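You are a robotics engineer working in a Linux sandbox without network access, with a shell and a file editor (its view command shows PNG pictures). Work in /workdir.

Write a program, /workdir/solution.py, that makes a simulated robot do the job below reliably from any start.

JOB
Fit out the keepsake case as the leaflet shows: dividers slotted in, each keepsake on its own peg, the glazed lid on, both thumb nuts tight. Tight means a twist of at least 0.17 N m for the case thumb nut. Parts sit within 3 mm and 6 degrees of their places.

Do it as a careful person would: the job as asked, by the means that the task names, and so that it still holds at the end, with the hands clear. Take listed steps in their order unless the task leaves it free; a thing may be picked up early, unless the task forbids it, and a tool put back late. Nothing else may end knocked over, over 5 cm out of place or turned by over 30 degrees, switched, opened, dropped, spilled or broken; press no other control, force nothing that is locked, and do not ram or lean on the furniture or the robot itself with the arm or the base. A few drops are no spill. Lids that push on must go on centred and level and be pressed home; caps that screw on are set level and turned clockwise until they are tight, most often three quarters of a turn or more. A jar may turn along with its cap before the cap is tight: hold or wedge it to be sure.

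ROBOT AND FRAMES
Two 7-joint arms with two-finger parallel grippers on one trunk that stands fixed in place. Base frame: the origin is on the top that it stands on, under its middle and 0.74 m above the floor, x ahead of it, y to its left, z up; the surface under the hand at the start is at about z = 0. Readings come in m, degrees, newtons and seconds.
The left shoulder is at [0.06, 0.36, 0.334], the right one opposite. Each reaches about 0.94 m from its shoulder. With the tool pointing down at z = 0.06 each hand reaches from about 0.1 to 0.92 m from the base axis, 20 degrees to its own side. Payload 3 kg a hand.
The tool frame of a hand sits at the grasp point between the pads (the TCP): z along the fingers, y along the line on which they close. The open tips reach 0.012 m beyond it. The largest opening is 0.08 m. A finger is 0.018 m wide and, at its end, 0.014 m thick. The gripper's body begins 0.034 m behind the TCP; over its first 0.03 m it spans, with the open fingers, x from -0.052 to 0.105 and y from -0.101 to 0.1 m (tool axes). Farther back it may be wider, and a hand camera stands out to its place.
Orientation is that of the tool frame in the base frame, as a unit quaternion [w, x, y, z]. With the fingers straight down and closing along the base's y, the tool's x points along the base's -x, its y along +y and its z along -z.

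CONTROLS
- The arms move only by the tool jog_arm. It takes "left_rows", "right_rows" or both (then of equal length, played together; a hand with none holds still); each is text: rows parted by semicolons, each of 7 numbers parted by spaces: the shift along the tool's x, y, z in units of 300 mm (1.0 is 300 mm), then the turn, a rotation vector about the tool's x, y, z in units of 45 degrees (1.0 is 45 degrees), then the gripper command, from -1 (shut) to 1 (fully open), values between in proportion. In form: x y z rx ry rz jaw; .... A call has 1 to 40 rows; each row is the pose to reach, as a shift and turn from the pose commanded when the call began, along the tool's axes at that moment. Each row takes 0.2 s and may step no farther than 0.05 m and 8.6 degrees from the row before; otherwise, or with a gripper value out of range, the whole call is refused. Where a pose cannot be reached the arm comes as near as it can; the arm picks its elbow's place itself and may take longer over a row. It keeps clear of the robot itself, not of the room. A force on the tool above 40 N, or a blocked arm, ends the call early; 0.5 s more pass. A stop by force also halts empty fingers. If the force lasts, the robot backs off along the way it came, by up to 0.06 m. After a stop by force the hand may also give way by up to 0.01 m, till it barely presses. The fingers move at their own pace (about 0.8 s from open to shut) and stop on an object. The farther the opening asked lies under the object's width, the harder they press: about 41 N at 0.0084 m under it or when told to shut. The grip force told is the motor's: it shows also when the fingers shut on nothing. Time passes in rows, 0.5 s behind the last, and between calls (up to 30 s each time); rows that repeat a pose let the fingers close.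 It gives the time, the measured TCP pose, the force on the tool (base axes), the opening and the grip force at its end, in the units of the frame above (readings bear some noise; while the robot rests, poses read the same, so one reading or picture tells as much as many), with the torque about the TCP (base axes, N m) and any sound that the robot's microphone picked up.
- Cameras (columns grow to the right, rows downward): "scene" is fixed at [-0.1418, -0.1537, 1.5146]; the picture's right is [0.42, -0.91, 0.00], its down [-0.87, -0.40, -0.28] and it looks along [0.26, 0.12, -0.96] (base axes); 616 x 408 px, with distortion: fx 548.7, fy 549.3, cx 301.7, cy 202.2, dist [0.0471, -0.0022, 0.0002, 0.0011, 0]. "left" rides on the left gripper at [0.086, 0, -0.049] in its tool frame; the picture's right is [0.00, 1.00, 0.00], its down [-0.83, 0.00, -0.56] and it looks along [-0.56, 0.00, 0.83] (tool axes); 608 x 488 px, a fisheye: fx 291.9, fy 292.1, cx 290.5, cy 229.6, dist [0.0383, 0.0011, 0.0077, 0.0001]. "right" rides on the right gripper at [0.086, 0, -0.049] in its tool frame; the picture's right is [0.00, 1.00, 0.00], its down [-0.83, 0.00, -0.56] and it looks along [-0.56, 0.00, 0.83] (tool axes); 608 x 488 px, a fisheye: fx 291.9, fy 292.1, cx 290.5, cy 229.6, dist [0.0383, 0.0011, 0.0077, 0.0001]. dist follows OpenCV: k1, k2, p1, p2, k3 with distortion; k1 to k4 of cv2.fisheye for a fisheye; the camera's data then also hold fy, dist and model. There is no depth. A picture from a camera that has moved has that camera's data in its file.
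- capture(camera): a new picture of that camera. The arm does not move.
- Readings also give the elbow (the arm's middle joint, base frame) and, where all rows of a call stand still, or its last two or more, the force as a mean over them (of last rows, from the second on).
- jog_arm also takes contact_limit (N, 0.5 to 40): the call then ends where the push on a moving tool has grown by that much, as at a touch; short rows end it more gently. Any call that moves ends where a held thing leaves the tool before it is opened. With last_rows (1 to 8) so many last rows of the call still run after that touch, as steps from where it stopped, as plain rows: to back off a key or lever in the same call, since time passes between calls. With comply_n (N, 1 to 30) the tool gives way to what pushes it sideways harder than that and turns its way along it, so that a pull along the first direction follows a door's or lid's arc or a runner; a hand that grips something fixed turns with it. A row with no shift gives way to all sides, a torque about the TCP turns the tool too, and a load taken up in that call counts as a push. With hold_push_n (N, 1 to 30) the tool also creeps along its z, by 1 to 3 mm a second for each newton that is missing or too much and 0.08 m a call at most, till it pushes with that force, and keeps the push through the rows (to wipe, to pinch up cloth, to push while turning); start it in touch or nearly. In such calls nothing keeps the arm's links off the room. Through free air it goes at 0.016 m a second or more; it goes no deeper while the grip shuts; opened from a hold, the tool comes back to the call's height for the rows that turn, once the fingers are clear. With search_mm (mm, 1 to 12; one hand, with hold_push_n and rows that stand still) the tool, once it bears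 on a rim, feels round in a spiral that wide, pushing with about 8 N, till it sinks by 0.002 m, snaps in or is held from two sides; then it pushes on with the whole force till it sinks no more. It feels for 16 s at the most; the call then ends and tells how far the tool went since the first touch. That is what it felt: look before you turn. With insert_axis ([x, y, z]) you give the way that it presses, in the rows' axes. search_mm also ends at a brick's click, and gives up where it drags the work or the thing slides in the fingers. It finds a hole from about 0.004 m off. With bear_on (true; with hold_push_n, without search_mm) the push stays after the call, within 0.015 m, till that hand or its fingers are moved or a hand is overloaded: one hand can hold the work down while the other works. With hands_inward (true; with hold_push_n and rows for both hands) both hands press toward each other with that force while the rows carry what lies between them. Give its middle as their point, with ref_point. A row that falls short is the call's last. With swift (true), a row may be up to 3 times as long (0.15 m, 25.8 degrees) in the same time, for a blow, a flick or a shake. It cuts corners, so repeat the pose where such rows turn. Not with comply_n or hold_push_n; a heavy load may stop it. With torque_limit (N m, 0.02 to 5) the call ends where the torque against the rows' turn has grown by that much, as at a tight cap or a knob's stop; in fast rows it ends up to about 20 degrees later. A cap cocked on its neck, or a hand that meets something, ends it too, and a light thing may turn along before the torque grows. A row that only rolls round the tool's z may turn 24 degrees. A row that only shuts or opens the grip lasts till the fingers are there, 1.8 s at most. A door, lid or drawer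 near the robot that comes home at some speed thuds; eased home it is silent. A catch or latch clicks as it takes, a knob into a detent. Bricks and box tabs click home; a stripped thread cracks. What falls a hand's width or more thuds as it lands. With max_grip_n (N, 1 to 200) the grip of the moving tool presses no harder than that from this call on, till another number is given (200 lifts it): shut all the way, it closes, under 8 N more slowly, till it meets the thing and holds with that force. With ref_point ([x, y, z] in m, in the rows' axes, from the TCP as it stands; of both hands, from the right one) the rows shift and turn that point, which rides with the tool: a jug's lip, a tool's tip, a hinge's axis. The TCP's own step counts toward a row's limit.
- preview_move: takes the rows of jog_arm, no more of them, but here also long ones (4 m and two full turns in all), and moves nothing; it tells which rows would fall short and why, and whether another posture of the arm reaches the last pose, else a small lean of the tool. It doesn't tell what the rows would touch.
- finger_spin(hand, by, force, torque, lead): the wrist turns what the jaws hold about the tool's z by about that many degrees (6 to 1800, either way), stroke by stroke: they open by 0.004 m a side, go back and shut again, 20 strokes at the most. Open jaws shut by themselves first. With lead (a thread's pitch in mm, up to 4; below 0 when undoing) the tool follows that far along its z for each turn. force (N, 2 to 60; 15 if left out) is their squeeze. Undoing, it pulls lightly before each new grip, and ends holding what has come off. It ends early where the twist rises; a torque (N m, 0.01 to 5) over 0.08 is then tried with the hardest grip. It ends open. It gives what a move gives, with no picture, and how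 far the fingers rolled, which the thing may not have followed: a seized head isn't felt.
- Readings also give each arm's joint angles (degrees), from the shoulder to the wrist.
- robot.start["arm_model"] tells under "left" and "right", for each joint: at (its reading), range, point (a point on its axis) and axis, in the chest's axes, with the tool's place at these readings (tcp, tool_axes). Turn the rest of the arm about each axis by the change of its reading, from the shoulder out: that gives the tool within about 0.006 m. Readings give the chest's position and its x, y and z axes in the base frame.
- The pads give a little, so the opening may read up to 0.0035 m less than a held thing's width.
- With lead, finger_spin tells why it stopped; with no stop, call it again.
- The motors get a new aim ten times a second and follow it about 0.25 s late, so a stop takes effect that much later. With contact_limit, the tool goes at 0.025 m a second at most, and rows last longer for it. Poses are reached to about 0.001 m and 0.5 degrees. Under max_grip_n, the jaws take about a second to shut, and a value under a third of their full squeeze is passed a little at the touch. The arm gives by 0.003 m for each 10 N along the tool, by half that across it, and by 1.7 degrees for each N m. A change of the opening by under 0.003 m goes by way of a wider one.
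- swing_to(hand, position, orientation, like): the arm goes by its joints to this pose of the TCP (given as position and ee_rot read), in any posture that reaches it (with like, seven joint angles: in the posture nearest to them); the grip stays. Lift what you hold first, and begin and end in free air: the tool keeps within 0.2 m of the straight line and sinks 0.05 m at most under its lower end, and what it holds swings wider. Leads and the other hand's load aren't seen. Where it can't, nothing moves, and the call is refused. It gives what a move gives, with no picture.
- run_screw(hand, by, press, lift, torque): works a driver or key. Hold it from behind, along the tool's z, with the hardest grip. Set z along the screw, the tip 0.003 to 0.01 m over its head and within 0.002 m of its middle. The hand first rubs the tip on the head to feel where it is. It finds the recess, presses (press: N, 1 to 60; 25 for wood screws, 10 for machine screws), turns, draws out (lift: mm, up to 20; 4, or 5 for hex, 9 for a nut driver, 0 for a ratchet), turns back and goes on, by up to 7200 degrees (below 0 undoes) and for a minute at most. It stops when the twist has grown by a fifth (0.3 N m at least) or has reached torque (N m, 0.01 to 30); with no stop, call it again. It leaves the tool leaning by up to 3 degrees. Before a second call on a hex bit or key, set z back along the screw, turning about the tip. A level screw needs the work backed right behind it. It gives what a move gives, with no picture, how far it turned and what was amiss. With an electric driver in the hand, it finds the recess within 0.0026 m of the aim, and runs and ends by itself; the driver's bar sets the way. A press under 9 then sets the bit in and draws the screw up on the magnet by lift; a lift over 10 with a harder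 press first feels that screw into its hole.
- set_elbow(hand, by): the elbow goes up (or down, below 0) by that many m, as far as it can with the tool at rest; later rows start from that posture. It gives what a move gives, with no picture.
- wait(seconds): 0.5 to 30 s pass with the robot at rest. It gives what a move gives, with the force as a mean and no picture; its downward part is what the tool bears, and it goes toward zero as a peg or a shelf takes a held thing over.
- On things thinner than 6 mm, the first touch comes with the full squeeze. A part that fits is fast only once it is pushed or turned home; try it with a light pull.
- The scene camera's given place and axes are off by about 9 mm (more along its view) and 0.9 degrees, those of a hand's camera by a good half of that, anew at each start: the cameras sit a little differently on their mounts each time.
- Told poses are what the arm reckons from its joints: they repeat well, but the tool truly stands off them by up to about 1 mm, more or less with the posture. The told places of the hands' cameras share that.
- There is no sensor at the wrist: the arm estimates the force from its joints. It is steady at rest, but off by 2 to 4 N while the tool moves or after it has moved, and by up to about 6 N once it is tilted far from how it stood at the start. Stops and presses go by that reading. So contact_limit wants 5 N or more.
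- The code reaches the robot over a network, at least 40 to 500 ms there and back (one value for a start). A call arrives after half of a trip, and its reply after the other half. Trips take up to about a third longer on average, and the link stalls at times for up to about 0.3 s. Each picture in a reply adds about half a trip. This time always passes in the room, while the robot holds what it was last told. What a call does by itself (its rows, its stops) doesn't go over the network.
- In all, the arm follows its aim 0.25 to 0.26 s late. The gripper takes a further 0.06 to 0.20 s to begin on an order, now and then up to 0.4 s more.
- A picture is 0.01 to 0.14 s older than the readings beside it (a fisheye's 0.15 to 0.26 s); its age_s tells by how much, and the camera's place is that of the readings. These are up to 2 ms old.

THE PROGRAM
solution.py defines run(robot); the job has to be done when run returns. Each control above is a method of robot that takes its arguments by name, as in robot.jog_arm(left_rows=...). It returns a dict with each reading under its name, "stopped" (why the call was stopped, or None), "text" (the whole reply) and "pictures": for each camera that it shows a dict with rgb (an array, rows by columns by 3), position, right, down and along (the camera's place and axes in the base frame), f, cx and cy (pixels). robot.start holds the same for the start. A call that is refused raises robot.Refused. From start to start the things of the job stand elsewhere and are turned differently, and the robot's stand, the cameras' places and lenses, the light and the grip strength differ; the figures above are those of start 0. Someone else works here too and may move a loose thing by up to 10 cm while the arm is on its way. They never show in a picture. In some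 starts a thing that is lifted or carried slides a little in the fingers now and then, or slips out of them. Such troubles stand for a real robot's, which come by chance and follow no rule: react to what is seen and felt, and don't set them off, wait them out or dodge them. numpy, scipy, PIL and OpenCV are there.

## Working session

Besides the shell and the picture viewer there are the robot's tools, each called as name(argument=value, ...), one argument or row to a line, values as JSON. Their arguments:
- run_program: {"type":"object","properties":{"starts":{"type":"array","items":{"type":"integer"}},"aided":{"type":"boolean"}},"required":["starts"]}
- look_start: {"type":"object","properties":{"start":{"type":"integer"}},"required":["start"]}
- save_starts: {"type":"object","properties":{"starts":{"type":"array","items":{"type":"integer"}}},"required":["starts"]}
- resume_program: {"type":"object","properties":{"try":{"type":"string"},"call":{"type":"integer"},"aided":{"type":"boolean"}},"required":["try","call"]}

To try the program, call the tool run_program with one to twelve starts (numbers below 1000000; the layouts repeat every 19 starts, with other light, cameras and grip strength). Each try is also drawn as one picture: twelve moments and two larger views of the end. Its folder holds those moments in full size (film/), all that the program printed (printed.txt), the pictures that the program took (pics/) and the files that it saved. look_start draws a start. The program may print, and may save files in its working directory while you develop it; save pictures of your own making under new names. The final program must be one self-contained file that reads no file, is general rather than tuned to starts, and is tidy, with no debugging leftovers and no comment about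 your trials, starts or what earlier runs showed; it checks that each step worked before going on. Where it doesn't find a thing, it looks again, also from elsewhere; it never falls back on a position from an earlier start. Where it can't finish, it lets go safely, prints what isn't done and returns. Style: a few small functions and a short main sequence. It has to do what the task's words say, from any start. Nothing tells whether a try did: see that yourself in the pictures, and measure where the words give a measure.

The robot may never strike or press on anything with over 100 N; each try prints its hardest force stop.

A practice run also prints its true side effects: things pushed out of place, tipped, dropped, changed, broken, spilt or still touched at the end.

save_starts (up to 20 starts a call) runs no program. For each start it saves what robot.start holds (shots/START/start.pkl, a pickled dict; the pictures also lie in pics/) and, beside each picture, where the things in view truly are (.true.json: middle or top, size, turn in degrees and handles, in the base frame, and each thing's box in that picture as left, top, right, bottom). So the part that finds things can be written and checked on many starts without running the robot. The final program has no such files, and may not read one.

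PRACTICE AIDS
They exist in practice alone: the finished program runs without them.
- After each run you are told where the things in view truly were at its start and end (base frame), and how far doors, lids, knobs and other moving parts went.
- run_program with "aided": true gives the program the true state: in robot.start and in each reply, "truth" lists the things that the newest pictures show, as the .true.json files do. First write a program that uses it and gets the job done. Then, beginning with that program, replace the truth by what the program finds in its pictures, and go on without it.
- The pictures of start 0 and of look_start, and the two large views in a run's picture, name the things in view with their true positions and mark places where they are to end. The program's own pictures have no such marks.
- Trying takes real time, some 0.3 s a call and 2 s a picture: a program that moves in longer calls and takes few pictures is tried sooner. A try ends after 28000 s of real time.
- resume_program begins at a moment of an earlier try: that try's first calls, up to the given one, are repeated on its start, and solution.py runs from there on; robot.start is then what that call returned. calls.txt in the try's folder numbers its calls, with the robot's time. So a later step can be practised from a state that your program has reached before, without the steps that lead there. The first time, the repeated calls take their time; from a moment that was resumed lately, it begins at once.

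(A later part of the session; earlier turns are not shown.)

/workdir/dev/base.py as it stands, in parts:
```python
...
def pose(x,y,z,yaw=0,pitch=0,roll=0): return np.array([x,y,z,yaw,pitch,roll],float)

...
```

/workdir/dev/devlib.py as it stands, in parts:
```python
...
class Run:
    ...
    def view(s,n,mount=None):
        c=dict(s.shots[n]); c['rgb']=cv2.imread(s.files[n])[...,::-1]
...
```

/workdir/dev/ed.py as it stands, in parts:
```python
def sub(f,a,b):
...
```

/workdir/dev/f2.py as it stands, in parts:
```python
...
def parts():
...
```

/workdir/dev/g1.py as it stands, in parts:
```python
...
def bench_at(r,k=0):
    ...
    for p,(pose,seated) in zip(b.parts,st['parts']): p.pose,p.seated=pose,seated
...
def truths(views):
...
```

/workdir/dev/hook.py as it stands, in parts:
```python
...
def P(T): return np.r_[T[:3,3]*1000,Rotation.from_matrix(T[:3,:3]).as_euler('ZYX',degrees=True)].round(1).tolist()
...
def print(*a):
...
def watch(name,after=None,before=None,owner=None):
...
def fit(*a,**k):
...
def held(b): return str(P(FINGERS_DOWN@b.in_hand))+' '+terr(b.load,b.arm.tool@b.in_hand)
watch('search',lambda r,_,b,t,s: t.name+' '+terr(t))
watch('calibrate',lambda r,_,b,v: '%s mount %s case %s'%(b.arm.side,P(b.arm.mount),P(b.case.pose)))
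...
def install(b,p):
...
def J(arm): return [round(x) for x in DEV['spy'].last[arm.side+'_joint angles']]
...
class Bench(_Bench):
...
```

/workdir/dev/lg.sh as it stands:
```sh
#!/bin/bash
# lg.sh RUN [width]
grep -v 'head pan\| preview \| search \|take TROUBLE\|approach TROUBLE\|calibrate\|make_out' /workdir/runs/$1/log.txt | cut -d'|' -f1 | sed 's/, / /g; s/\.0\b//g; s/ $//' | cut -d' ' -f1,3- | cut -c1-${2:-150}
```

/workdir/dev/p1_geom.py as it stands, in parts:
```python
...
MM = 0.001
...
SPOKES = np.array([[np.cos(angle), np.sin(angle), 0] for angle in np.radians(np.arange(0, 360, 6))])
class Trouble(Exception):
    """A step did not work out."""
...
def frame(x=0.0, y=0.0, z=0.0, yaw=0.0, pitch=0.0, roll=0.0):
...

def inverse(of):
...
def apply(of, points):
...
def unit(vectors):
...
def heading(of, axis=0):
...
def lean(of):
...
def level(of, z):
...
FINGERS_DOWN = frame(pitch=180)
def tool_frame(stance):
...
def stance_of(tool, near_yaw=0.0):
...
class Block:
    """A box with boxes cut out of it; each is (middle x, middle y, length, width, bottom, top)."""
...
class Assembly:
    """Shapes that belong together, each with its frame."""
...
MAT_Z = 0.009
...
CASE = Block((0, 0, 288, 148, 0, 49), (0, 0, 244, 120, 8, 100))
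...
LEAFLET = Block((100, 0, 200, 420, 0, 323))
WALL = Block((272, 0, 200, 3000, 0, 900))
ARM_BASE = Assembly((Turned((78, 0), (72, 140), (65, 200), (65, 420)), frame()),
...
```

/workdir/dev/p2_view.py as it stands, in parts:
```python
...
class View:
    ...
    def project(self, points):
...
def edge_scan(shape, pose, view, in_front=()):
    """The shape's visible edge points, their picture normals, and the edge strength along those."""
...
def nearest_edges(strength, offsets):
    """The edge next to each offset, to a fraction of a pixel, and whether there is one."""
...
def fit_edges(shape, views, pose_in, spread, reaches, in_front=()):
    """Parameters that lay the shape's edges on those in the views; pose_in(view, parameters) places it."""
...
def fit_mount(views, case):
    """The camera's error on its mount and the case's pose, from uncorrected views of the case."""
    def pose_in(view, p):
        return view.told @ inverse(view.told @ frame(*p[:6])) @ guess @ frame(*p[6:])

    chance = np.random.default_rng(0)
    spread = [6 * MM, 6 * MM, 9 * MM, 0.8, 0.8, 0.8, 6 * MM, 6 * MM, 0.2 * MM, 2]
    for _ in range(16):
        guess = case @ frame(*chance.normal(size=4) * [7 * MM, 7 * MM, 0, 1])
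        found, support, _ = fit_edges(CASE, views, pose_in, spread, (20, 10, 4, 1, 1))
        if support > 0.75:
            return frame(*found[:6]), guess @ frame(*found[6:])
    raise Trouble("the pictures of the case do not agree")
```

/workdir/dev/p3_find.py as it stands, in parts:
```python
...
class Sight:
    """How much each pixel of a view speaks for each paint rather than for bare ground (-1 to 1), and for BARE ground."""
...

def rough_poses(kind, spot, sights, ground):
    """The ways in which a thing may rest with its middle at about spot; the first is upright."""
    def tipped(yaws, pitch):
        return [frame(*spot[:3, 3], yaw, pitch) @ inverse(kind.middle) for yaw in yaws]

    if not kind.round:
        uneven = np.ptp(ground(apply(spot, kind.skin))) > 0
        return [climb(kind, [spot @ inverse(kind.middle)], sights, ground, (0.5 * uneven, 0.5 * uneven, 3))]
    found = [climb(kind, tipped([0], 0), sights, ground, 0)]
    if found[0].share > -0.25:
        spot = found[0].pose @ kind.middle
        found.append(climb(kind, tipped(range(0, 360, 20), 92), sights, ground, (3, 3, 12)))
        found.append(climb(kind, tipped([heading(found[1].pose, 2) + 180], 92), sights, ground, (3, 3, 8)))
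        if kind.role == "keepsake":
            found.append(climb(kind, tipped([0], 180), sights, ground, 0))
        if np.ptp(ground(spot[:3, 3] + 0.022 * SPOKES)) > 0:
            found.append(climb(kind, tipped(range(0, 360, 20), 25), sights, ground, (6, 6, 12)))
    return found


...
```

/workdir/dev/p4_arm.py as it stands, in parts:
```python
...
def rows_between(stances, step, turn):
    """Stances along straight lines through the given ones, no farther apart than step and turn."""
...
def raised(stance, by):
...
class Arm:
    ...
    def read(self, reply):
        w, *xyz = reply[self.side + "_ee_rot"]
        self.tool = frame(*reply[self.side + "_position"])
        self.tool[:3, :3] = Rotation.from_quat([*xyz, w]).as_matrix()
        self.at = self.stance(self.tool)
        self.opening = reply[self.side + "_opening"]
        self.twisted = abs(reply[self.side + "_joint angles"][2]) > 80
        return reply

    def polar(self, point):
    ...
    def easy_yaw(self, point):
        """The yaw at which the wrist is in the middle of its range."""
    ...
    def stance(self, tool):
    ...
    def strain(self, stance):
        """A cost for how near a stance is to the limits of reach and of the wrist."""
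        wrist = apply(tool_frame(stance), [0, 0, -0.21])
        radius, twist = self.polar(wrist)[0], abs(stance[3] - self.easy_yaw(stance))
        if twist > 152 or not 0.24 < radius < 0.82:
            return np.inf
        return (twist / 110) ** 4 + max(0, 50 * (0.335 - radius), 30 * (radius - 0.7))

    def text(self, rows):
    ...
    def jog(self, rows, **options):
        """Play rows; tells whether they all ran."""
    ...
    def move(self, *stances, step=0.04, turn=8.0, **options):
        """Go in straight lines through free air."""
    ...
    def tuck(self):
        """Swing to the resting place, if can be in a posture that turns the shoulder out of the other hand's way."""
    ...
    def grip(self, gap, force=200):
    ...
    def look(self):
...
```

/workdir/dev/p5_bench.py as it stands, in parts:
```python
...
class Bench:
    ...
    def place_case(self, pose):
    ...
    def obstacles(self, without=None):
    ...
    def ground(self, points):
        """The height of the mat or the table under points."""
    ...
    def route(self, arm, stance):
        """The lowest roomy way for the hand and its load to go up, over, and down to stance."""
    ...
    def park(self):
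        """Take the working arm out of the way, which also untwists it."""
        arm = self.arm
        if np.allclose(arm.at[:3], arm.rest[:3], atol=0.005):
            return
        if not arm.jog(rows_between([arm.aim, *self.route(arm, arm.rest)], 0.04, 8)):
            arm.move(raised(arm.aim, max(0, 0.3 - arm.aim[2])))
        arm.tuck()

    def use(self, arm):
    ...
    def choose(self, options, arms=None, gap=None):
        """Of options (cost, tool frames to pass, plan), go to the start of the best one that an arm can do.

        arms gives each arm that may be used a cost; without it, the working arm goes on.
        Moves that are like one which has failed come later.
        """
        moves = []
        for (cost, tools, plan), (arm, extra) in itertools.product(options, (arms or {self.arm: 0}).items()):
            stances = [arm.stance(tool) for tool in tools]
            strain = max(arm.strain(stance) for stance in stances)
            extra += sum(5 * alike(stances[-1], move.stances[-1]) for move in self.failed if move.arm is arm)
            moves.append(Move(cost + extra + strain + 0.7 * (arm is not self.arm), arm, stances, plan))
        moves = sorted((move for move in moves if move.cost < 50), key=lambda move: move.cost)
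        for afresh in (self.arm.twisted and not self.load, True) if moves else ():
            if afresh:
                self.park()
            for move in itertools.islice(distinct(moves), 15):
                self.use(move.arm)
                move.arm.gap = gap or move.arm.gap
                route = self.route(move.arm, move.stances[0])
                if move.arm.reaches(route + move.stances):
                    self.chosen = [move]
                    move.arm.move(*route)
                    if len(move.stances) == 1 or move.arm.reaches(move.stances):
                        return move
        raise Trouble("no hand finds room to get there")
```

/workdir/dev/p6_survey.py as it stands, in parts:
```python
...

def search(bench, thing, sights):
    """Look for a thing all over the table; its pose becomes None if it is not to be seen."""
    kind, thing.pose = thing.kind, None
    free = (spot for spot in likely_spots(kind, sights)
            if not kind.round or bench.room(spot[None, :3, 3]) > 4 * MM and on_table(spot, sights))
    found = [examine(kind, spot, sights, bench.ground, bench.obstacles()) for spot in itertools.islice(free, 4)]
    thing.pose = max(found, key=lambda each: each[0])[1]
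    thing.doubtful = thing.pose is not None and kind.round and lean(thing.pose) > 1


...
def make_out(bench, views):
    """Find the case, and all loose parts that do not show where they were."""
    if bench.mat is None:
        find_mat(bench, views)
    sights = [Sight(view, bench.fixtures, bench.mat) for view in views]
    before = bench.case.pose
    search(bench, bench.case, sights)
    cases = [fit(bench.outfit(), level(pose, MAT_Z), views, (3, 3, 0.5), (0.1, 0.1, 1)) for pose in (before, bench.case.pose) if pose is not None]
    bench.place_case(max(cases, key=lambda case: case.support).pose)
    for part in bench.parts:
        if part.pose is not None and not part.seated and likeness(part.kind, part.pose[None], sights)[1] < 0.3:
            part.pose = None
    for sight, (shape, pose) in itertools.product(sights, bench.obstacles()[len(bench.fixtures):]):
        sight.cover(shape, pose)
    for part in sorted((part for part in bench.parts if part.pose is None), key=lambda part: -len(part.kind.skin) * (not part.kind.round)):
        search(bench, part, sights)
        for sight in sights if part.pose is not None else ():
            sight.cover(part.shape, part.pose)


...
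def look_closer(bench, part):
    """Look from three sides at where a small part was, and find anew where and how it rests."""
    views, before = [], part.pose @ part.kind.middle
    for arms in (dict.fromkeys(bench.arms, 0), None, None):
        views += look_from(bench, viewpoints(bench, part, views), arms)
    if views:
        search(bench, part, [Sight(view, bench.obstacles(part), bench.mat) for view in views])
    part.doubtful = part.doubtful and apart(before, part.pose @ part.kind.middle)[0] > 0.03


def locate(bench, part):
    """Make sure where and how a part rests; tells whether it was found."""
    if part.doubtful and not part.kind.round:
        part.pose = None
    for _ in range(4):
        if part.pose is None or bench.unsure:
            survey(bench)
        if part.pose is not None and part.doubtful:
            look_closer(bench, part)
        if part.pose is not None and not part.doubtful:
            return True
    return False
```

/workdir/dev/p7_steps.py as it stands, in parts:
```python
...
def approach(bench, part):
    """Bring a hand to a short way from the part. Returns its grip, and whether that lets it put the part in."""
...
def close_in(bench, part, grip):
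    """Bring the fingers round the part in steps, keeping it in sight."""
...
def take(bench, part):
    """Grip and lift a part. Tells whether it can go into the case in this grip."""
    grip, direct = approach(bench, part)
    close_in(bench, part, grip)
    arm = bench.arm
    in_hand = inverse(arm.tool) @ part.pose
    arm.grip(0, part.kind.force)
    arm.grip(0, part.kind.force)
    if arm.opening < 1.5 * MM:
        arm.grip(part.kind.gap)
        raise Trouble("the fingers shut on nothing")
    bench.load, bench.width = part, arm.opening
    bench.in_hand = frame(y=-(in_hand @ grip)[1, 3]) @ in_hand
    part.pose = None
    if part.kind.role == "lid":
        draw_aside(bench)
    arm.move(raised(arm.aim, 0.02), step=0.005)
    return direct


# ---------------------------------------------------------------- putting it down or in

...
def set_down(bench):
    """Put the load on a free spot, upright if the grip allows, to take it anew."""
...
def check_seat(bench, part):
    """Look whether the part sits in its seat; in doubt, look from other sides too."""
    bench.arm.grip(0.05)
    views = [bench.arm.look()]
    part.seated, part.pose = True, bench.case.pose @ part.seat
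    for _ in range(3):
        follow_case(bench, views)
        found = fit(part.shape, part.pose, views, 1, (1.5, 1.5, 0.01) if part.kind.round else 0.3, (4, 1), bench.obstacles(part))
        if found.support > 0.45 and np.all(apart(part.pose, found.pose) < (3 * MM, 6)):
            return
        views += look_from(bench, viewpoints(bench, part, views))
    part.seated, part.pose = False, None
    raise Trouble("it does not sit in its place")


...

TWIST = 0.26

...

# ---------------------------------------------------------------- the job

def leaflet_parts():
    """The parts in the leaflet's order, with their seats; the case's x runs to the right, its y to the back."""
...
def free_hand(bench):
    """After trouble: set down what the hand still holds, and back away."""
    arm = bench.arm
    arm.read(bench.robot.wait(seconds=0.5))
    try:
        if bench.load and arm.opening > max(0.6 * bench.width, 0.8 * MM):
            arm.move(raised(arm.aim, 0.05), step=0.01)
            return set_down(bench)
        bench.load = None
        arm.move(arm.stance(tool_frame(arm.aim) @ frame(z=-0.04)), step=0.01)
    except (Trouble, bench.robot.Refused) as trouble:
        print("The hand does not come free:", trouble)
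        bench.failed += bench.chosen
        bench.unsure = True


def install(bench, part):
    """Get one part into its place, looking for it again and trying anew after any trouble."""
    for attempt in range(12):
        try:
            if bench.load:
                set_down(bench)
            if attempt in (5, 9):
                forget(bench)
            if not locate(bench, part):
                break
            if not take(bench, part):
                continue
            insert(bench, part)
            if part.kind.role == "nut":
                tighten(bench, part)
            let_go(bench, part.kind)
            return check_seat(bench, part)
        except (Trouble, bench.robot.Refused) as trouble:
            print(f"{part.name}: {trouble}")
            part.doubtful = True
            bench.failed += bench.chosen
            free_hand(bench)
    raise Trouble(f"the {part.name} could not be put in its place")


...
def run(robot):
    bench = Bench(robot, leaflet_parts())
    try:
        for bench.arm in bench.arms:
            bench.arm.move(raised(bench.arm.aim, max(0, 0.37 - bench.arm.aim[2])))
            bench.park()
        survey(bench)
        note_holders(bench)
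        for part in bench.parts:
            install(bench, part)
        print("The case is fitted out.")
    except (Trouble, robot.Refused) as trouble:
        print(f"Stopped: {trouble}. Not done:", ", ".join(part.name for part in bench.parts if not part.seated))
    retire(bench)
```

View /tmp/a.png

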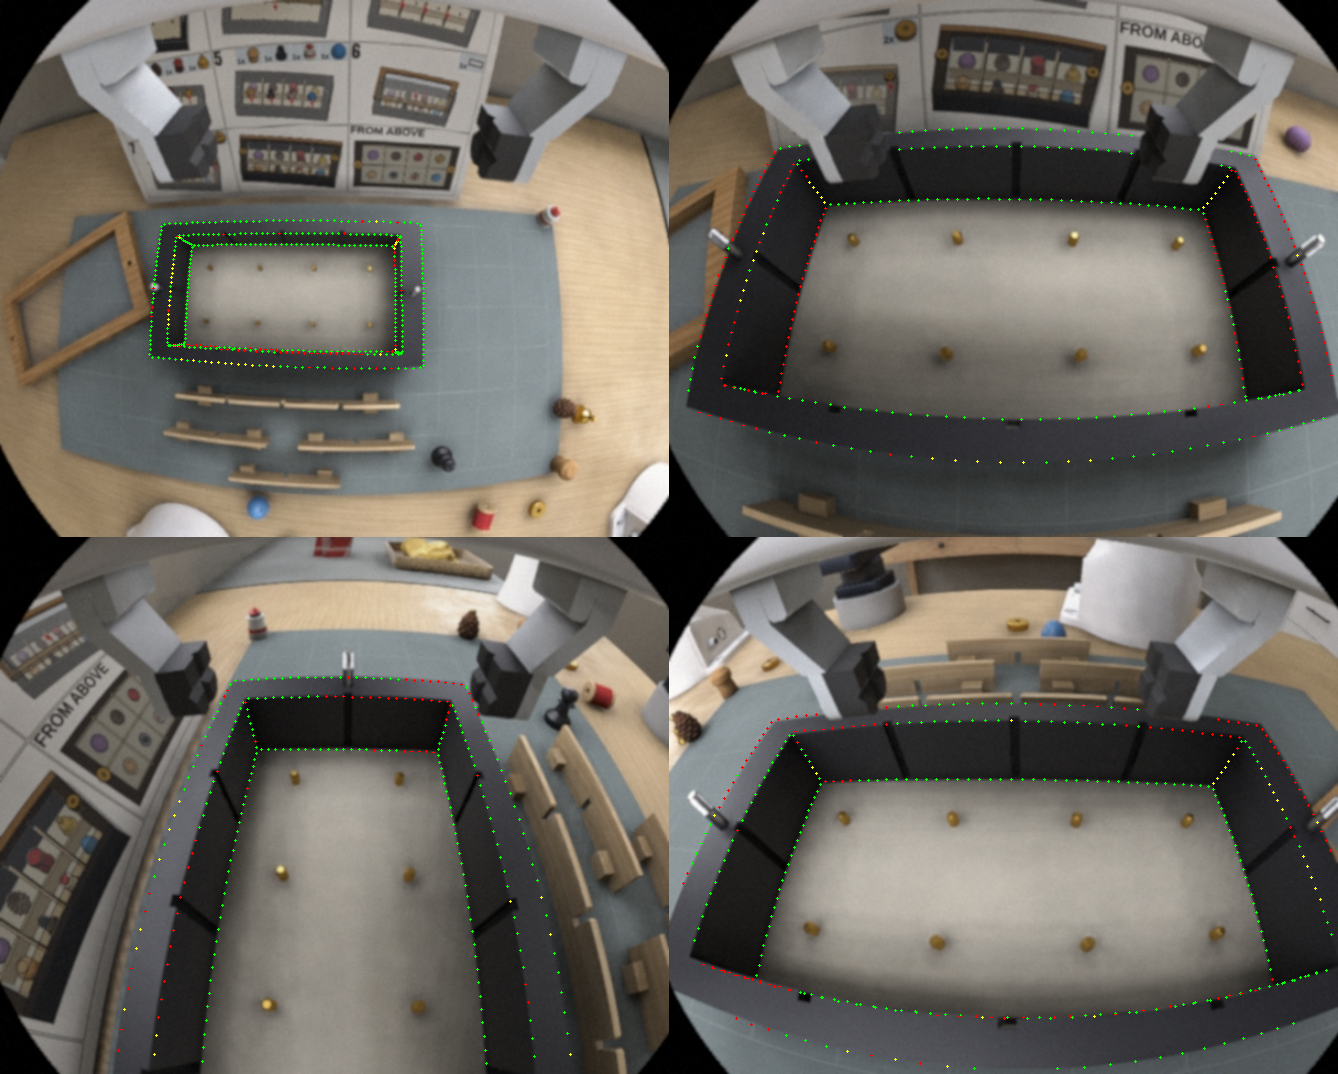

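```bash
cd /workdir/dev; export OMP_NUM_THREADS=1 OPENBLAS_NUM_THREADS=1; cat > c9.py <<'E'
from g1 import *
for name,hand in (('029_start64','left'),('029_start64','right'),('029_start59','left'),('029_start66','left')):
    r=Run(name); ns=[n for n in sorted(r.shots) if r.shots[n]['hand']==hand][:7]
    vs=[r.view(n,np.eye(4)) for n in ns]; T=truths(vs); t=T['keepsake case'][0]
    def pose_in(view, p): return view.told @ inverse(view.told @ frame(*p[:6])) @ guess @ frame(*p[6:])
    guess=frame(*t['centre'][:2],.009,t['yaw'])
    f,s,c=fit_edges(CASE, vs, pose_in, [6 * MM, 6 * MM, 9 * MM, 0.8, 0.8, 0.8, 6 * MM, 6 * MM, 0.2 * MM, 2], (20, 10, 4, 1, 1))
    m,case=frame(*f[:6]),guess@frame(*f[6:]); print(name,hand,round(s,2),P(m),vs[0].focal,vs[0].lens)
    for v in vs:
        v.camera=v.told@m
        g=fit(CASE,case,[v],2,.5,(4,1,1)); print('  ',v.n,'%.2f'%g.support,P(inverse(case)@g.pose),P(v.tool@FINGERS_DOWN),r.shots[v.n].get('age_s'))
E
python c9.py
```

```text
029_start64 left 0.73 [ 0.19  1.17 10.18 -0.64 -0.69 -0.07] [291.9 292.1] [np.float64(0.0001), np.float64(0.0077), np.float64(0.0011), np.float64(0.0383), 1.0]
   40 0.85 [-1.59 -0.42  0.64  0.19 -0.03 -0.14] [439.1  450.04 299.97   0.05  24.88  -0.01] 0.212
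   44 0.81 [-0.33  0.25 -0.03  0.07 -0.05 -0.27] [418.85 149.63 299.88  -0.13  25.06  -0.16] 0.226
   48 0.88 [-0.14  0.1  -0.19  0.19 -0.05  0.11] [299.02  -0.15 300.24 -10.17  34.72   0.12] 0.231
   52 0.86 [-0.07 -0.13  0.11 -0.04 -0.17 -0.04] [447.33 214.27 199.96  -0.14  14.88  -0.18] 0.239
   56 0.92 [ 0.67 -0.07  0.01 -0.13 -0.31 -0.14] [417.41 214.46 109.92  -0.25  10.07  -0.12] 0.209
   60 0.91 [ 1.03  0.36  0.43 -0.3   0.26 -0.73] [407.33 168.17 120.16 -90.09  -0.04   0.07] 0.232
   64 0.85 [ 1.33 -0.21 -0.04 -0.25  0.79  0.1 ] [386.89 213.91 109.82 179.94  -0.01   0.21] 0.21
029_start64 right 0.88 [-2.12 -0.71 -0.59 -0.09  0.18 -0.05] [291.9 292.1] [np.float64(0.0001), np.float64(0.0077), np.float64(0.0011), np.float64(0.0383), 1.0]
   10 0.91 [-0.31 -0.13 -0.51  0.01  0.08 -0.06] [ 488.91 -170.04  301.14   -0.1    24.81   -0.16] 0.251
   14 0.82 [ 0.4  -0.16  0.18 -0.04  0.01  0.08] [299.6  -81.22 300.98  10.09  34.93  -0.07] 0.233
   18 0.87 [ 0.4  -0.4   0.86 -0.05 -0.06  0.02] [299.49 119.28 300.28  10.08  34.94  -0.06] 0.228
   22 0.86 [ 0.03  0.14 -0.12  0.02  0.05  0.06] [447.31 216.07 200.24   0.24  15.31  -0.02] 0.237
   26 0.92 [-0.2  -0.09  0.07  0.06  0.02  0.04] [417.81 216.56 110.54   0.3    9.98   0.3 ] 0.25
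   30 0.88 [-0.03  0.11  0.08  0.    0.03 -0.17] [407.59 261.55 120.59  89.88  -0.06  -0.24] 0.23
   34 0.94 [-0.01  0.02  0.05  0.   -0.09  0.05] [ 388.43  216.88  110.43 -179.98    0.38   -0.02] 0.242
029_start59 left 0.89 [ 1.03  2.39 22.46 -0.41  0.69  0.02] [291.9 292.1] [np.float64(0.0001), np.float64(0.0077), np.float64(0.0011), np.float64(0.0383), 1.0]
   41 0.93 [ 0.45 -0.13 -0.71 -0.09  0.08  0.05] [439.91 449.27 301.02  -0.11  25.23  -0.14] 0.215
   45 0.88 [ 0.05  0.06 -0.02  0.04  0.    0.06] [419.62 150.31 301.72  -0.08  25.23  -0.12] 0.232
   49 0.90 [ 0.12 -0.45  0.9  -0.06 -0.09  0.05] [299.66   0.19 301.17 -10.28  34.82  -0.47] 0.228
   53 0.91 [ 0.2  -0.   -0.4   0.02  0.12  0.1 ] [447.07 112.53 200.49  -0.13  15.02  -0.13] 0.226
   57 0.92 [0.05 0.14 0.12 0.02 0.07 0.13] [417.34 113.09 110.56  -0.07  10.04  -0.37] 0.217
   61 0.92 [-0.55  0.09  0.03 -0.09 -0.22 -0.18] [406.59  68.36 120.73 -90.19  -0.29  -0.27] 0.205
   65 0.88 [-0.22 -0.07 -0.07 -0.01 -0.07 -0.22] [386.06 113.61 110.77 179.91  -0.05   0.15] 0.205
029_start66 left 0.87 [ 4.79 -5.11 -9.9   0.32  0.4  -0.11] [291.9 292.1] [np.float64(0.0001), np.float64(0.0077), np.float64(0.0011), np.float64(0.0383), 1.0]
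   40 0.84 [ 0.03 -0.08 -0.24 -0.07  0.01  0.07] [439.23 450.   299.67  -0.04  25.07   0.06] 0.222
   44 0.87 [ 0.1  -0.17 -0.14 -0.03  0.16 -0.12] [419.6  149.86 299.25  -0.08  25.09   0.04] 0.231
   48 0.92 [ 0.43 -0.44  0.8  -0.04 -0.06  0.19] [299.51  -0.24 299.38  -9.94  35.07   0.06] 0.239
   52 0.88 [-0.01  0.06 -0.25  0.01  0.1   0.17] [446.93 213.98 200.55   0.04  15.21   0.04] 0.241
   56 0.92 [ 0.07  0.17 -0.01  0.03  0.03  0.16] [417.27 214.25 110.24   0.11   9.83   0.11] 0.231
   60 0.93 [-0.04  0.05 -0.04 -0.04 -0.24 -0.11] [407.04 168.64 120.46 -89.76   0.16  -0.14] 0.236
   64 0.85 [-0.32 -0.12  0.04  0.07 -0.1  -0.25] [ 386.69  213.61  110.17 -179.89   -0.24   -0.08] 0.231
```

```bash
cd /workdir/dev; export OMP_NUM_THREADS=1 OPENBLAS_NUM_THREADS=1; cat > c10.py <<'E'
from g1 import *
from scipy.optimize import least_squares
def study(name,hand):
    r=Run(name); ns=[n for n in sorted(r.shots) if r.shots[n]['hand']==hand][:7]
    vs=[r.view(n,np.eye(4)) for n in ns]; T=truths(vs); t=T['keepsake case'][0]
    def pose_in(view, p): return view.told @ inverse(view.told @ frame(*p[:6])) @ guess @ frame(*p[6:])
    guess=frame(*t['centre'][:2],.009,t['yaw'])
    f,s,c=fit_edges(CASE, vs, pose_in, [6 * MM, 6 * MM, 9 * MM, 0.8, 0.8, 0.8, 6 * MM, 6 * MM, 0.2 * MM, 2], (20, 10, 4, 1, 1))
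    m,case=frame(*f[:6]),guess@frame(*f[6:]); print(name,hand,round(s,2),P(m),vs[0].centre)
    obs=[]
    for v in vs:
        v.camera=v.told@m
        g=fit(CASE,case,[v],2,.5,(4,1,1)); pts,nr,sc=edge_scan(CASE,g.pose,v); fo,th=nearest_edges(sc,np.zeros(len(pts))); ok=th&(abs(fo)<1.5)
        obs.append((v,pts[ok],nr[ok],(v.project(apply(g.pose,pts))+fo[:,None]*nr)[ok]))
    f0,c0,l0=vs[0].focal.copy(),vs[0].centre.copy(),list(vs[0].lens)
    def res(p,mask):
        q=np.zeros(14); q[mask]=p; out=[]
        for v,pts,nr,px in obs:
            v.camera=v.told@m@frame(*q[:3]*MM,*q[3:6]); v.focal=f0+q[10]; v.centre=c0+q[11:13]; v.lens=l0[:3]+[l0[3]+q[13]/100,1]
            out.append(np.sum((v.project(apply(case@frame(*q[6:9]*MM,q[9]),pts))-px)*nr,1))
        return np.r_[np.concatenate(out),q[8]*5]
    for mask in (np.arange(10),np.arange(11),np.r_[:10,11,12],np.arange(14)):
        o=least_squares(res,np.zeros(len(mask)),args=(mask,),loss='soft_l1',f_scale=.5)
        print('   rms %.3f'%o.fun.std(),o.x.round(2))
for a in (('029_start64','left'),('029_start64','right'),('029_start59','left'),('029_start66','left'),('029_start60','left')): study(*a)
E
python c10.py
```

```text
029_start64 left 0.73 [ 0.19  1.17 10.18 -0.64 -0.69 -0.07] [290.5 229.6]
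   rms 0.745 [-0.2   0.25 -0.55  0.    0.05  0.03  0.03 -0.02  0.55 -0.03]
   rms 0.745 [-0.18  0.31 -0.53 -0.    0.04  0.03  0.03 -0.01  0.66 -0.03 -0.17]
   rms 0.644 [ 1.12  0.28 -0.55 -0.09  1.74 -0.19  0.41 -0.03  0.43  0.16 10.33  1.21]
   rms 0.641 [ 1.14  0.35 -0.5  -0.09  1.75 -0.19  0.4  -0.02  0.56  0.16 -0.16 10.39  1.26 -0.05]
029_start64 right 0.88 [-2.12 -0.71 -0.59 -0.09  0.18 -0.05] [290.5 229.6]
   rms 0.409 [-0.05  0.56 -0.84 -0.02  0.01  0.04 -0.    0.08  0.96  0.02]
   rms 0.403 [ 0.14  0.49 -0.43 -0.01 -0.03  0.05  0.02  0.03  0.79  0.01 -0.39]
   rms 0.402 [-0.2   0.51 -0.81 -0.03 -0.18  0.1  -0.05  0.09  0.94  0.02 -1.21 -0.37]
   rms 0.390 [ 0.05  0.34 -0.15 -0.04 -0.26  0.18 -0.03  0.02  0.65  0.01 -0.7  -1.29 -0.76  0.08]
029_start59 left 0.89 [ 1.03  2.39 22.46 -0.41  0.69  0.02] [290.5 229.6]
   rms 0.468 [ 0.2   0.89 -1.21 -0.01 -0.02  0.09 -0.1   0.15  1.4   0.01]
   rms 0.469 [ 0.18  0.95 -1.15 -0.02 -0.01  0.1  -0.11  0.15  1.5   0.02 -0.23]
   rms 0.432 [-0.23  0.17 -0.34  0.05 -0.42  0.42 -0.14  0.07  0.47 -0.08 -2.56 -2.12]
   rms 0.431 [-0.25  0.22 -0.26  0.05 -0.41  0.45 -0.15  0.07  0.56 -0.07 -0.33 -2.52 -2.22  0.05]
029_start66 left 0.87 [ 4.79 -5.11 -9.9   0.32  0.4  -0.11] [290.5 229.6]
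   rms 0.448 [ 0.21  1.31 -1.88 -0.03 -0.02  0.11 -0.05  0.18  2.1   0.03]
   rms 0.456 [ 0.24  1.48 -1.83 -0.03 -0.02  0.13 -0.06  0.2   2.36  0.03 -0.36]
   rms 0.434 [-0.02  1.17 -1.72 -0.   -0.35  0.21 -0.1   0.17  1.94 -0.01 -2.   -0.55]
   rms 0.446 [ 0.02  1.4  -1.75 -0.01 -0.35  0.21 -0.11  0.19  2.29 -0.   -0.41 -1.95 -0.45  0.03]
029_start60 left 0.9 [ 2.81  2.2  -0.35  0.12  0.39  0.21] [290.5 229.6]
   rms 0.436 [ 0.02  0.19 -0.25 -0.    0.    0.02 -0.03  0.02  0.27  0.  ]
   rms 0.436 [ 0.01  0.22 -0.21 -0.    0.01  0.03 -0.03  0.02  0.32  0.   -0.12]
   rms 0.428 [-0.21 -0.04 -0.02  0.04 -0.3   0.21 -0.06  0.01  0.05 -0.05 -1.81 -1.08]
   rms 0.427 [-0.24 -0.02  0.06  0.04 -0.3   0.24 -0.06  0.    0.07 -0.04 -0.28 -1.85 -1.24  0.11]
```

```bash
cd /workdir/dev; export OMP_NUM_THREADS=1 OPENBLAS_NUM_THREADS=1; python - <<'E'
import re
s=open('c10.py').read()
s=s[:s.index('    for mask in')]+'''    allobs=list(obs)
    for drop in [(i,) for i in range(7)]+[(0,1,2),(4,5,6),(5,6),(4,6),(4,5)]:
        obs=[o for i,o in enumerate(allobs) if i not in drop]
        o=least_squares(res,np.zeros(10),args=(np.arange(10),),loss='soft_l1',f_scale=.5)
        print('  ',drop,'rms %.3f'%o.fun.std(),o.x.round(2))
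study('029_start64','left')
'''
open('c11.py','w').write(s)
E
python c11.py; sed -n 35,66p ../runs/029_start64/calls.txt | tr '\n' ';'
```

```text
029_start64 left 0.73 [ 0.19  1.17 10.18 -0.64 -0.69 -0.07] [290.5 229.6]
   (0,) rms 0.684 [-0.77  0.05  0.17  0.19  0.15  0.1   0.16 -0.11 -0.2  -0.19]
   (1,) rms 0.760 [-0.17  0.45 -0.98  0.02  0.05  0.02  0.11  0.03  1.02 -0.05]
   (2,) rms 0.779 [-0.26  0.12 -0.44 -0.    0.07  0.01  0.05 -0.03  0.4  -0.04]
   (3,) rms 0.797 [-0.13  0.54 -0.99 -0.    0.04  0.07  0.01  0.05  0.97 -0.03]
   (4,) rms 0.660 [-0.49  0.13 -0.23 -0.02  0.09  0.04 -0.24 -0.12  0.27  0.01]
   (5,) rms 0.714 [ 0.31 -0.08 -0.06 -0.   -0.02 -0.   -0.07 -0.09 -0.09 -0.02]
   (6,) rms 0.671 [-0.3  -0.49  0.08 -0.   -0.05 -0.04  0.72 -0.29 -0.21 -0.03]
   (0, 1, 2) rms 0.607 [-1.74 -0.22 -0.3   0.72  0.27 -0.07  0.48 -0.07  0.29 -0.68]
   (4, 5, 6) rms 0.515 [ 2.3  -0.4  -0.05 -0.07 -0.02  0.06 -2.39 -0.74 -0.12  0.14]
   (5, 6) rms 0.651 [ 2.97  0.12  0.45 -0.05 -0.09 -0.03 -2.29  0.36 -0.48  0.06]
   (4, 6) rms 0.559 [-0.71 -0.58 -0.   -0.03  0.02 -0.01  0.32 -0.53 -0.11  0.05]
   (4, 5) rms 0.616 [-0.34  0.14 -0.04 -0.03  0.07  0.06 -0.36 -0.17 -0.08  0.05]
35 58.7 s jog_arm;36 61.1 s swing_to;37 61.4 s preview_move;38 63.2 s jog_arm;39 64.6 s wait;40 64.9 s capture;41 65.4 s preview_move;42 68.0 s jog_arm;43 69.3 s wait;44 69.7 s capture;45 70.2 s preview_move;46 72.2 s jog_arm;47 73.5 s wait;48 73.9 s capture;49 74.4 s preview_move;50 77.0 s jog_arm;51 78.4 s wait;52 78.7 s capture;53 79.2 s preview_move;54 80.9 s jog_arm;55 82.2 s wait;56 82.5 s capture;57 83.0 s preview_move;58 86.9 s jog_arm;59 88.2 s wait;60 88.6 s capture;61 89.1 s preview_move;62 92.5 s jog_arm;63 93.8 s wait;64 94.2 s capture;65 113.8 s jog_arm;66 115.7 s swing_to;
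```

```bash
cd /workdir/dev; cat ed.py; mkdir -p bak/029; cp p[0-9]_*.py bak/029/; python - <<'E'
from ed import *
sub('p2_view.py','''    chance = np.random.default_rng(0)
    spread = [6 * MM, 6 * MM, 9 * MM, 0.8, 0.8, 0.8, 6 * MM, 6 * MM, 0.2 * MM, 2]
    for _ in range(16):
        guess = case @ frame(*chance.normal(size=4) * [7 * MM, 7 * MM, 0, 1])
        found, support, _ = fit_edges(CASE, views, pose_in, spread, (20, 10, 4, 1, 1))
        if support > 0.75:
            return frame(*found[:6]), guess @ frame(*found[6:])
    raise Trouble("the pictures of the case do not agree")
''','''    chance, best, mount = np.random.default_rng(0), 0.55, None
    spread = [6 * MM, 6 * MM, 9 * MM, 0.8, 0.8, 0.8, 6 * MM, 6 * MM, 0.2 * MM, 2]
    for tries in range(24):
        guess = level(case, MAT_Z) @ frame(*chance.normal(size=4) * [7 * MM, 7 * MM, 0, 1])
        found, support, _ = fit_edges(CASE, views, pose_in, spread, (20, 10, 4, 1, 1))
        if support > best:
            best, mount, case = support, frame(*found[:6]), guess @ frame(*found[6:])
        if best > 0.84 and tries > 6:
            break
    if mount is None:
        raise Trouble("the pictures of the case do not agree")
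    return mount, case
''')
sub('p1_geom.py','WALL = Block((272, 0, 200, 3000, 0, 900))','WALL = Assembly((Block((272, 0, 200, 3000, 0, 900)), frame()), (Block((254, 0, 200, 3000, 175, 900)), frame()))')
sub('p3_find.py','found[0].share > -0.25','found[0].share > -0.55')
sub('p6_survey.py','''def search(bench, thing, sights):
    """Look for a thing all over the table; its pose becomes None if it is not to be seen."""''','''def search(bench, thing, sights, *hints):
    """Look for a thing at the hints and all over the table; its pose becomes None if it is not to be seen."""''')
sub('p6_survey.py','for spot in itertools.islice(free, 4)]','for spot in (*hints, *itertools.islice(free, 4))]')
sub('p6_survey.py','''    thing.doubtful = thing.pose is not None and kind.round and lean(thing.pose) > 1
''','''    thing.doubtful = thing.pose is not None and kind.round and (lean(thing.pose) > 1 or on_edge(thing.pose, bench.ground))
''')
sub('p6_survey.py','''bench.obstacles(part), bench.mat) for view in views])
''','''bench.obstacles(part), bench.mat) for view in views], before)
''')
sub('p3_find.py','''        if np.ptp(ground(spot[:3, 3] + 0.022 * SPOKES)) > 0:
''','''        if on_edge(spot, ground):
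''')
sub('p3_find.py','''def rough_poses(kind''','''def on_edge(spot, ground):
    """Whether a small thing at spot may lean on the mat's edge."""
    return np.ptp(ground(spot[:3, 3] + 0.02 * SPOKES)) > 0


def rough_poses(kind''')
sub('p4_arm.py','''        self.at = self.stance(self.tool)
        self.opening = reply[self.side + "_opening"]
        self.twisted = abs(reply[self.side + "_joint angles"][2]) > 80
''','''        joints = reply[self.side + "_joint angles"]
        self.at = stance_of(self.tool, self.easy_yaw(self.tool[:3, 3]) + self.sign * (joints[6] + 45) / 2)
        self.opening, self.twist = reply[self.side + "_opening"], reply[self.side + "_wrist_torque"][2]
        self.contorted = abs(joints[2]) > 80
''')
sub('p5_bench.py','self.arm.twisted','self.arm.contorted')
sub('p4_arm.py','''        """A cost for how near a stance is to the limits of reach and of the wrist."""
        wrist = apply(tool_frame(stance), [0, 0, -0.21])
        radius, twist = self.polar(wrist)[0], abs(stance[3] - self.easy_yaw(stance))
        if twist > 152 or not 0.24 < radius < 0.82:
            return np.inf
        return (twist / 110) ** 4 + max(0, 50 * (0.335 - radius), 30 * (radius - 0.7))
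''','''        """A cost for how near a stance is to the limits of reach and of the wrist, and the wrist to the mast."""
        wrist = apply(tool_frame(stance), [0, 0, -0.21])
        radius, turn = self.polar(wrist)[0], abs(stance[3] - self.easy_yaw(stance))
        if turn > 152 or not 0.24 < radius < 0.82:
            return np.inf
        return (turn / 110) ** 4 + max(0, 50 * (0.335 - radius), 30 * (radius - 0.7), 40 * (0.15 - np.hypot(*wrist[:2])))
''')
sub('p5_bench.py','''        if not arm.jog(rows_between([arm.aim, *self.route(arm, arm.rest)], 0.04, 8)):
            arm.move(raised(arm.aim, max(0, 0.3 - arm.aim[2])))
        arm.tuck()
''','''        for _ in range(4):
            if arm.jog(rows_between([arm.aim, *self.route(arm, arm.rest)], 0.04, 8)) or arm.at[2] > 0.25:
                return arm.tuck()
            into_the_open = 0.06 * unit(np.array([0.35 - arm.aim[0], 0, 0.33 - arm.aim[2], 0, 0, 0]))
            arm.jog(rows_between([arm.aim, arm.aim + into_the_open], 0.02, 8), contact_limit=10)
        raise Trouble(f"the {arm.side} hand is stuck")
''')
sub('p7_steps.py','''    arm.move(raised(arm.aim, 0.02), step=0.005)
    return direct
''','''    arm.move(raised(arm.aim, 0.02), step=0.005)
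    if part.kind.round:
        arm.move(way_in)
    return direct
''')
sub('p7_steps.py','''    grip, direct = approach(bench, part)
    close_in(bench, part, grip)
    arm = bench.arm
''','''    grip, direct = approach(bench, part)
    arm, way_in = bench.arm, bench.arm.aim
    close_in(bench, part, grip)
''')
sub('p7_steps.py','''            arm.move(raised(arm.aim, 0.05), step=0.01)
            return set_down(bench)''','''            arm.jog(rows_between([arm.aim, raised(arm.aim, 0.05)], 0.01, 8))
            return set_down(bench)''')
s=open('p7_steps.py').read()
a=s.index('TWIST = 0.26'); b=s.index('# ---------------------------------------------------------------- the job')
s=s[:a]+'''TIGHT = 0.19


def wring(arm):
    """Turn the nut on with a hard grip, until the fingers slip on it if it is down; returns the twist felt."""
    gap, felt = arm.gap, []
    arm.move(np.r_[arm.aim[:3], arm.easy_yaw(arm.aim) + 25, 0, 0])
    idle = arm.twist
    arm.grip(0, 42)
    arm.grip(0, 42)
    for _ in range(11):
        arm.jog([arm.aim - [0, 0, 0, 5, 0, 0]] * 3)
        felt.append(arm.twist)
    arm.grip(gap)
    return np.percentile(felt, 75) - (idle + arm.twist) / 2


def tighten(bench, part):
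    """Spin the nut down its stud, and wring it until the twist is reached."""
    arm, seat = bench.arm, bench.case.pose @ part.seat
    nut, bench.load = arm.tool @ bench.in_hand, None
    for by in (360, 1080, 1080, 240, 240, 480, 720, 720):
        reply = arm.read(bench.robot.finger_spin(hand=arm.side, by=by, force=20, torque=TIGHT, lead=1.0))
        arm.aim, arm.gap = arm.at, arm.opening
        guess = frame(*arm.at[:2], max(seat[2, 3], nut[2, 3] - reply["fingers rolled"] / 360 * MM))
        found = fit(part.shape, guess, [arm.look()], (1.5, 1.5, 1), (0.1, 0.1, 0.01))
        if found.support < 0.5:
            raise Trouble("it did not take the thread")
        nut, part.seated = found.pose, True
        bench.place_case(frame(*(nut - bench.case.pose @ part.seat)[:2, 3]) @ bench.case.pose)
        arm.move(np.r_[nut[:2, 3], nut[2, 3] + part.kind.hold, arm.aim[3], 0, 0])
        if nut[2, 3] < seat[2, 3] + 1.5 * MM and wring(arm) > TIGHT:
            return
    raise Trouble("it does not come tight")


'''+s[b:]
open('p7_steps.py','w').write(s)
sub('p7_steps.py','''            if not locate(bench, part):
''','''            if part.seated or not locate(bench, part):
''')
sub('p7_steps.py','''    bench = Bench(robot, leaflet_parts())
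''','''    bench = Bench(robot, leaflet_parts())
    to_do = list(bench.parts)
''')
sub('p7_steps.py','''        for part in bench.parts:
            install(bench, part)
''','''        while to_do:
            install(bench, to_do[0])
            del to_do[0]
''')
sub('p7_steps.py','''", ".join(part.name for part in bench.parts if not part.seated))''','''", ".join(part.name for part in to_do))''')
sub('p7_steps.py','found.support > 0.45 and np.all(apart','found.support > 0.4 and np.all(apart')
sub('hook.py',"watch('search',lambda r,_,b,t,s:","watch('wring',lambda r,_,a: '%.2f %s'%(r,J(a)))\nwatch('search',lambda r,_,b,t,*s:")
E
export OMP_NUM_THREADS=1 OPENBLAS_NUM_THREADS=1; cat k3.py; cat f2.py | head -20; cat > c7.py <<'E'
from g1 import *
TN={'thumb nut':'case thumb nut'}
def closer(name,k,lo,hi,mount=None):
    r=Run(name); b=bench_at(r,k); part=b.parts[k]
    if mount: r.mounts['right']=frame(*np.array(mount[:3])*MM,*mount[3:])
    ns=[n for n in sorted(r.shots) if lo<n<=hi]; views=[r.view(n) for n in ns]; T=truths(views)
    before=part.pose@part.kind.middle; t0=time.time()
    search(b,part,[Sight(v,b.obstacles(part),b.mat) for v in views],before)
    print(name,ns,None if part.pose is None else (P(part.pose@part.kind.middle),lean(part.pose),heading(part.pose,2)),[(t['centre'],t['tilt']) for t in T[TN.get(part.name,part.name)]],'%.1fs'%(time.time()-t0))
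closer('029_start61',10,569,581); closer('029_start61',10,611,623);closer('029_start61',10,659,671)
m=[2.34,1.56,5.04,.19,.23,-.37]
closer('029_start65',10,978,995,m); closer('029_start65',10,1029,1047,m)
E
python c7.py
```

```text
def sub(f,a,b):
    s=open(f).read(); assert s.count(a)==1,(f,a,s.count(a)); open(f,'w').write(s.replace(a,b))
def fn(f,name,text,indent=''):
    """replace def name in file f by text ('' deletes)"""
    import re
    s=open(f).read(); m=re.search(r'^%sdef %s\(.*?(?=\n\n%s%s\S|\Z)'%(indent,name,'' if indent else '\n',indent) if not indent else r'^%sdef %s\(.*?(?=\n\n    def |\n\n    @|\n\n\n|\Z)'%(indent,name),s,re.S|re.M); assert m,(f,name)
    end=m.end()
    if not text:
        while s[end:end+1]=='\n': end+=1
    open(f,'w').write(s[:m.start()]+text.strip('\n')+('\n' if end==len(s) and text else '')+s[end:])
from k2 import *
import devlib
_ex=devlib.examine; LOGS=[]
def ex(kind,*a):
    r=_ex(kind,*a); LOGS.append((kind.name,r[0])); return r
devlib.examine=ex
def test(name,quiet=False):
    r=recal(Run(name)); b=bench_at(r); b.fixtures=b.fixtures[:3]; b.mat=None; views=survey_views(r); T=truths(views)
    for p in b.parts: p.pose=None
    LOGS.clear(); t0=time.process_time(); make_out(b,views); out=[]
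    for p in b.parts:
        ts=T.get(TN.get(p.name,p.name))
        if p.pose is None: out.append('%s NONE'%p.name); continue
        c=(p.pose@p.kind.middle)[:3,3]
        if not ts: out.append('%s no truth'%p.name); continue
        t=min(ts,key=lambda t:np.linalg.norm(c-t['centre'])); e=np.linalg.norm(c[:2]-t['centre'][:2])*1e3
        if e>3.5 or abs(lean(p.pose)-t['tilt'])>12: out.append('%s d%.0f tilt %d/%d'%(p.name,e,lean(p.pose),t['tilt']))
    close=[]; seen={}
    for i in range(0,len(LOGS),4):
        kn=LOGS[i][0]; m=sorted((x[1] for x in LOGS[i:i+4]),reverse=True); seen[kn]=seen.get(kn,0)+1
        if seen[kn]=={'short divider':3,'thumb nut':2}.get(kn,1) and m[1]>0.25*m[0]: close.append('%s %.3f/%.3f'%(kn,m[0],m[1]))
    print(name,'cpu %.0f'%(time.process_time()-t0),out,close,flush=True)
if __name__=='__main__':
    for name in sys.argv[1:]: test(name)
from f1 import *
def parts():
    ps=[Thing('long divider',frame(z=FLOOR))]+[Thing('short divider',frame(x,0,FLOOR,90)) for x in (-CELL,CELL,0)]
    ps+=[Thing(n,frame((i%4-1.5)*CELL,(.5-i//4)*CELL,FLOOR)) for i,n in enumerate(list(SHAPES)[:8])]
    return ps+[Thing('lid',frame(z=RIM))]+[Thing('thumb nut',frame(s*STUD_X,0,RIM+LID_HEIGHT)) for s in (1,-1)]
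class Fake:
    start=pickle.load(open('../shots/0/start.pkl','rb'))
def spy():
    g=sys.modules['devlib'].__dict__; o1,o2=g['rough_poses'],g['sharpen']; log=[]
    def fn(*a):
        r=o1(*a); log.append('['+','.join('%.0f'%(1e3*x.gain) for x in r)+']'); return r
    def sh(*a):
        r=o2(*a); log.append('%d:%.2f'%(lean(r.pose),r.support)); return r
    g['rough_poses'],g['sharpen']=fn,sh; o3=g['search']
    def se(b,t,s):
        del log[:]; t0=time.time(); o3(b,t,s); print('%-15s'%t.name,'NONE' if t.pose is None else err(t.kind,t.pose,TT[0]),' '.join(log),'%.1fs'%(time.time()-t0))
    g['search']=se
TT=[None]
if __name__=='__main__':
  spy()
029_start61 [573, 577, 581] (array([ 290.19, -266.94,   10.92,   28.19,   85.06,  119.77]), np.float64(92.44838922366858), np.float64(-91.49006941804527)) [([0.29, -0.268, 0.011], 92)] 1.6s
029_start61 [615, 619, 623] (array([ 289.6 , -267.5 ,   10.85,   25.31,   86.65,  115.58]), np.float64(91.44506258341522), np.float64(-90.2278114884874)) [([0.29, -0.268, 0.011], 92)] 1.6s
029_start61 [663, 667, 671] (array([ 290.22, -266.99,   10.71,    4.98,   74.86,   96.  ]), np.float64(91.56500536262213), np.float64(-90.81175735156577)) [([0.29, -0.268, 0.011], 92)] 1.9s
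029_start65 [984, 988, 995] (array([ 552.91, -254.55,   10.85, -105.3 ,   79.21, -107.58]), np.float64(93.24271960405612), np.float64(1.996930051461961)) [([0.553, -0.254, 0.011], 92)] 1.6s
029_start65 [1035, 1041, 1047] (array([ 552.82, -254.44,   10.46,  107.27,   84.83,  107.33]), np.float64(91.53874534795276), np.float64(0.0016994823653780997)) [([0.553, -0.254, 0.011], 92)] 1.5s
```

```bash
cd /workdir/dev; export OMP_NUM_THREADS=1 OPENBLAS_NUM_THREADS=1; (python k3.py 029_start{58,59,60,61,62,63} > /tmp/k3a.txt 2>&1 &) ; python k3.py 029_start{65,66,70,72,74} > /tmp/k3b.txt 2>&1; sleep 45; cat /tmp/k3a.txt /tmp/k3b.txt; ./lg.sh 029_start63 170 | awk '/===== thumb nut/{f=1} f' | grep -v finger_spin | head -22
```

```text
029_start58 cpu 34 [] []
029_start59 cpu 36 [] ['lid 0.149/0.136']
029_start60 cpu 35 [] ['lid 0.103/0.101', 'table bell 0.053/0.017', 'chess pawn 0.007/0.004']
029_start61 cpu 33 [] ['lid 0.135/0.077', 'short divider 0.199/0.167', 'table bell 0.048/0.013']
029_start62 cpu 35 ['thumb nut d0 tilt 0/24'] ['lid 0.149/0.093']
029_start65 cpu 33 [] []
029_start66 cpu 38 [] []
029_start70 cpu 36 ['urchin shell d2 tilt 25/0'] ['lid 0.155/0.133']
029_start72 cpu 37 [] []
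029_start74 cpu 30 [] []
#524 ===== thumb nut cpu 100
#530 approach right [111.3 241.7 16 105 -33 -0] direct False
#539 close_in at [111 243 5] err [0.2 0.3 -0.5] tilt 0/0
#542 take width 24.1 in hand [-8.4 0 -14.3 -102.8 -8.2 -32.4]
#546 lower left 1.9 lag [-0.8 0.6 1.9 0] F [-3.5 0 0.7 0.03 -0.24 -0.13]
#549 set_down BAD at [380 0 14] err [92 142 3.1] tilt 0/31
#553 TRUTH-CHANGE case thumb nut [0.288 -0.142 0.011] -> [0.38 0 0.014] tilt 0
#561 look_closer at [380 -1 14] err [-0.1 -0.9 -0.3] tilt 0/0 doubtful False
#564 approach right [379.9 -0.9 24.2 90 0 0] direct True
#573 close_in at [380 -1 14] err [-0.2 -1.3 0] tilt 0/0
#576 take width 24.1 in hand [-0.5 0 -15.1 -89.8 0.1 -0.1]
#581 look_at_load change [0 0 0 -0 0 0] at [408 68 96] err [0.2 -0.6 0.1] tilt 0/0
#581 take_aim goal [409 67.5 89.4 100.9 -0.1 -0.1] case [418.3 199.5 9 -94] [0.419 0.2 0.046]
#583 lower left 6.6 lag [-0.3 -0.3 6.6 -0] F [-0.8 0.5 0.9 0 -0.23 0.02]
#598 TRUTH-CHANGE urchin shell [0.456 0.291 0.028] -> [0.457 0.288 0.028] tilt 0
#598 tighten [{'name': 'case thumb nut' 'centre': [0.408 0.065 0.08] 'size': [0.025 0.025 0.01] 'yaw': 148 'tilt': 0 'foot_top_z': [0.075 0.085]} {'name': 'case thumb nut
#604 check_seat at [408 64 79] err [-0.4 -0.7 -1] tilt 0/0 fit [0.2 0.5 0.5 -0 1 -0.6] sup 0.73
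#604 ===== thumb nut cpu 110
#616 look_closer at [288 -142 11] err [0.4 -0.3 -0.2] tilt 32/31 doubtful False
#622 approach left [288.1 -147.9 19.6 -85.8 32.4 4] direct True
#631 close_in at [288 -141 10] err [-0.2 0.7 -0.6] tilt 30/31
#634 take width 23.9 in hand [-0.1 -0 -15.4 15.2 0.1 -0]
```

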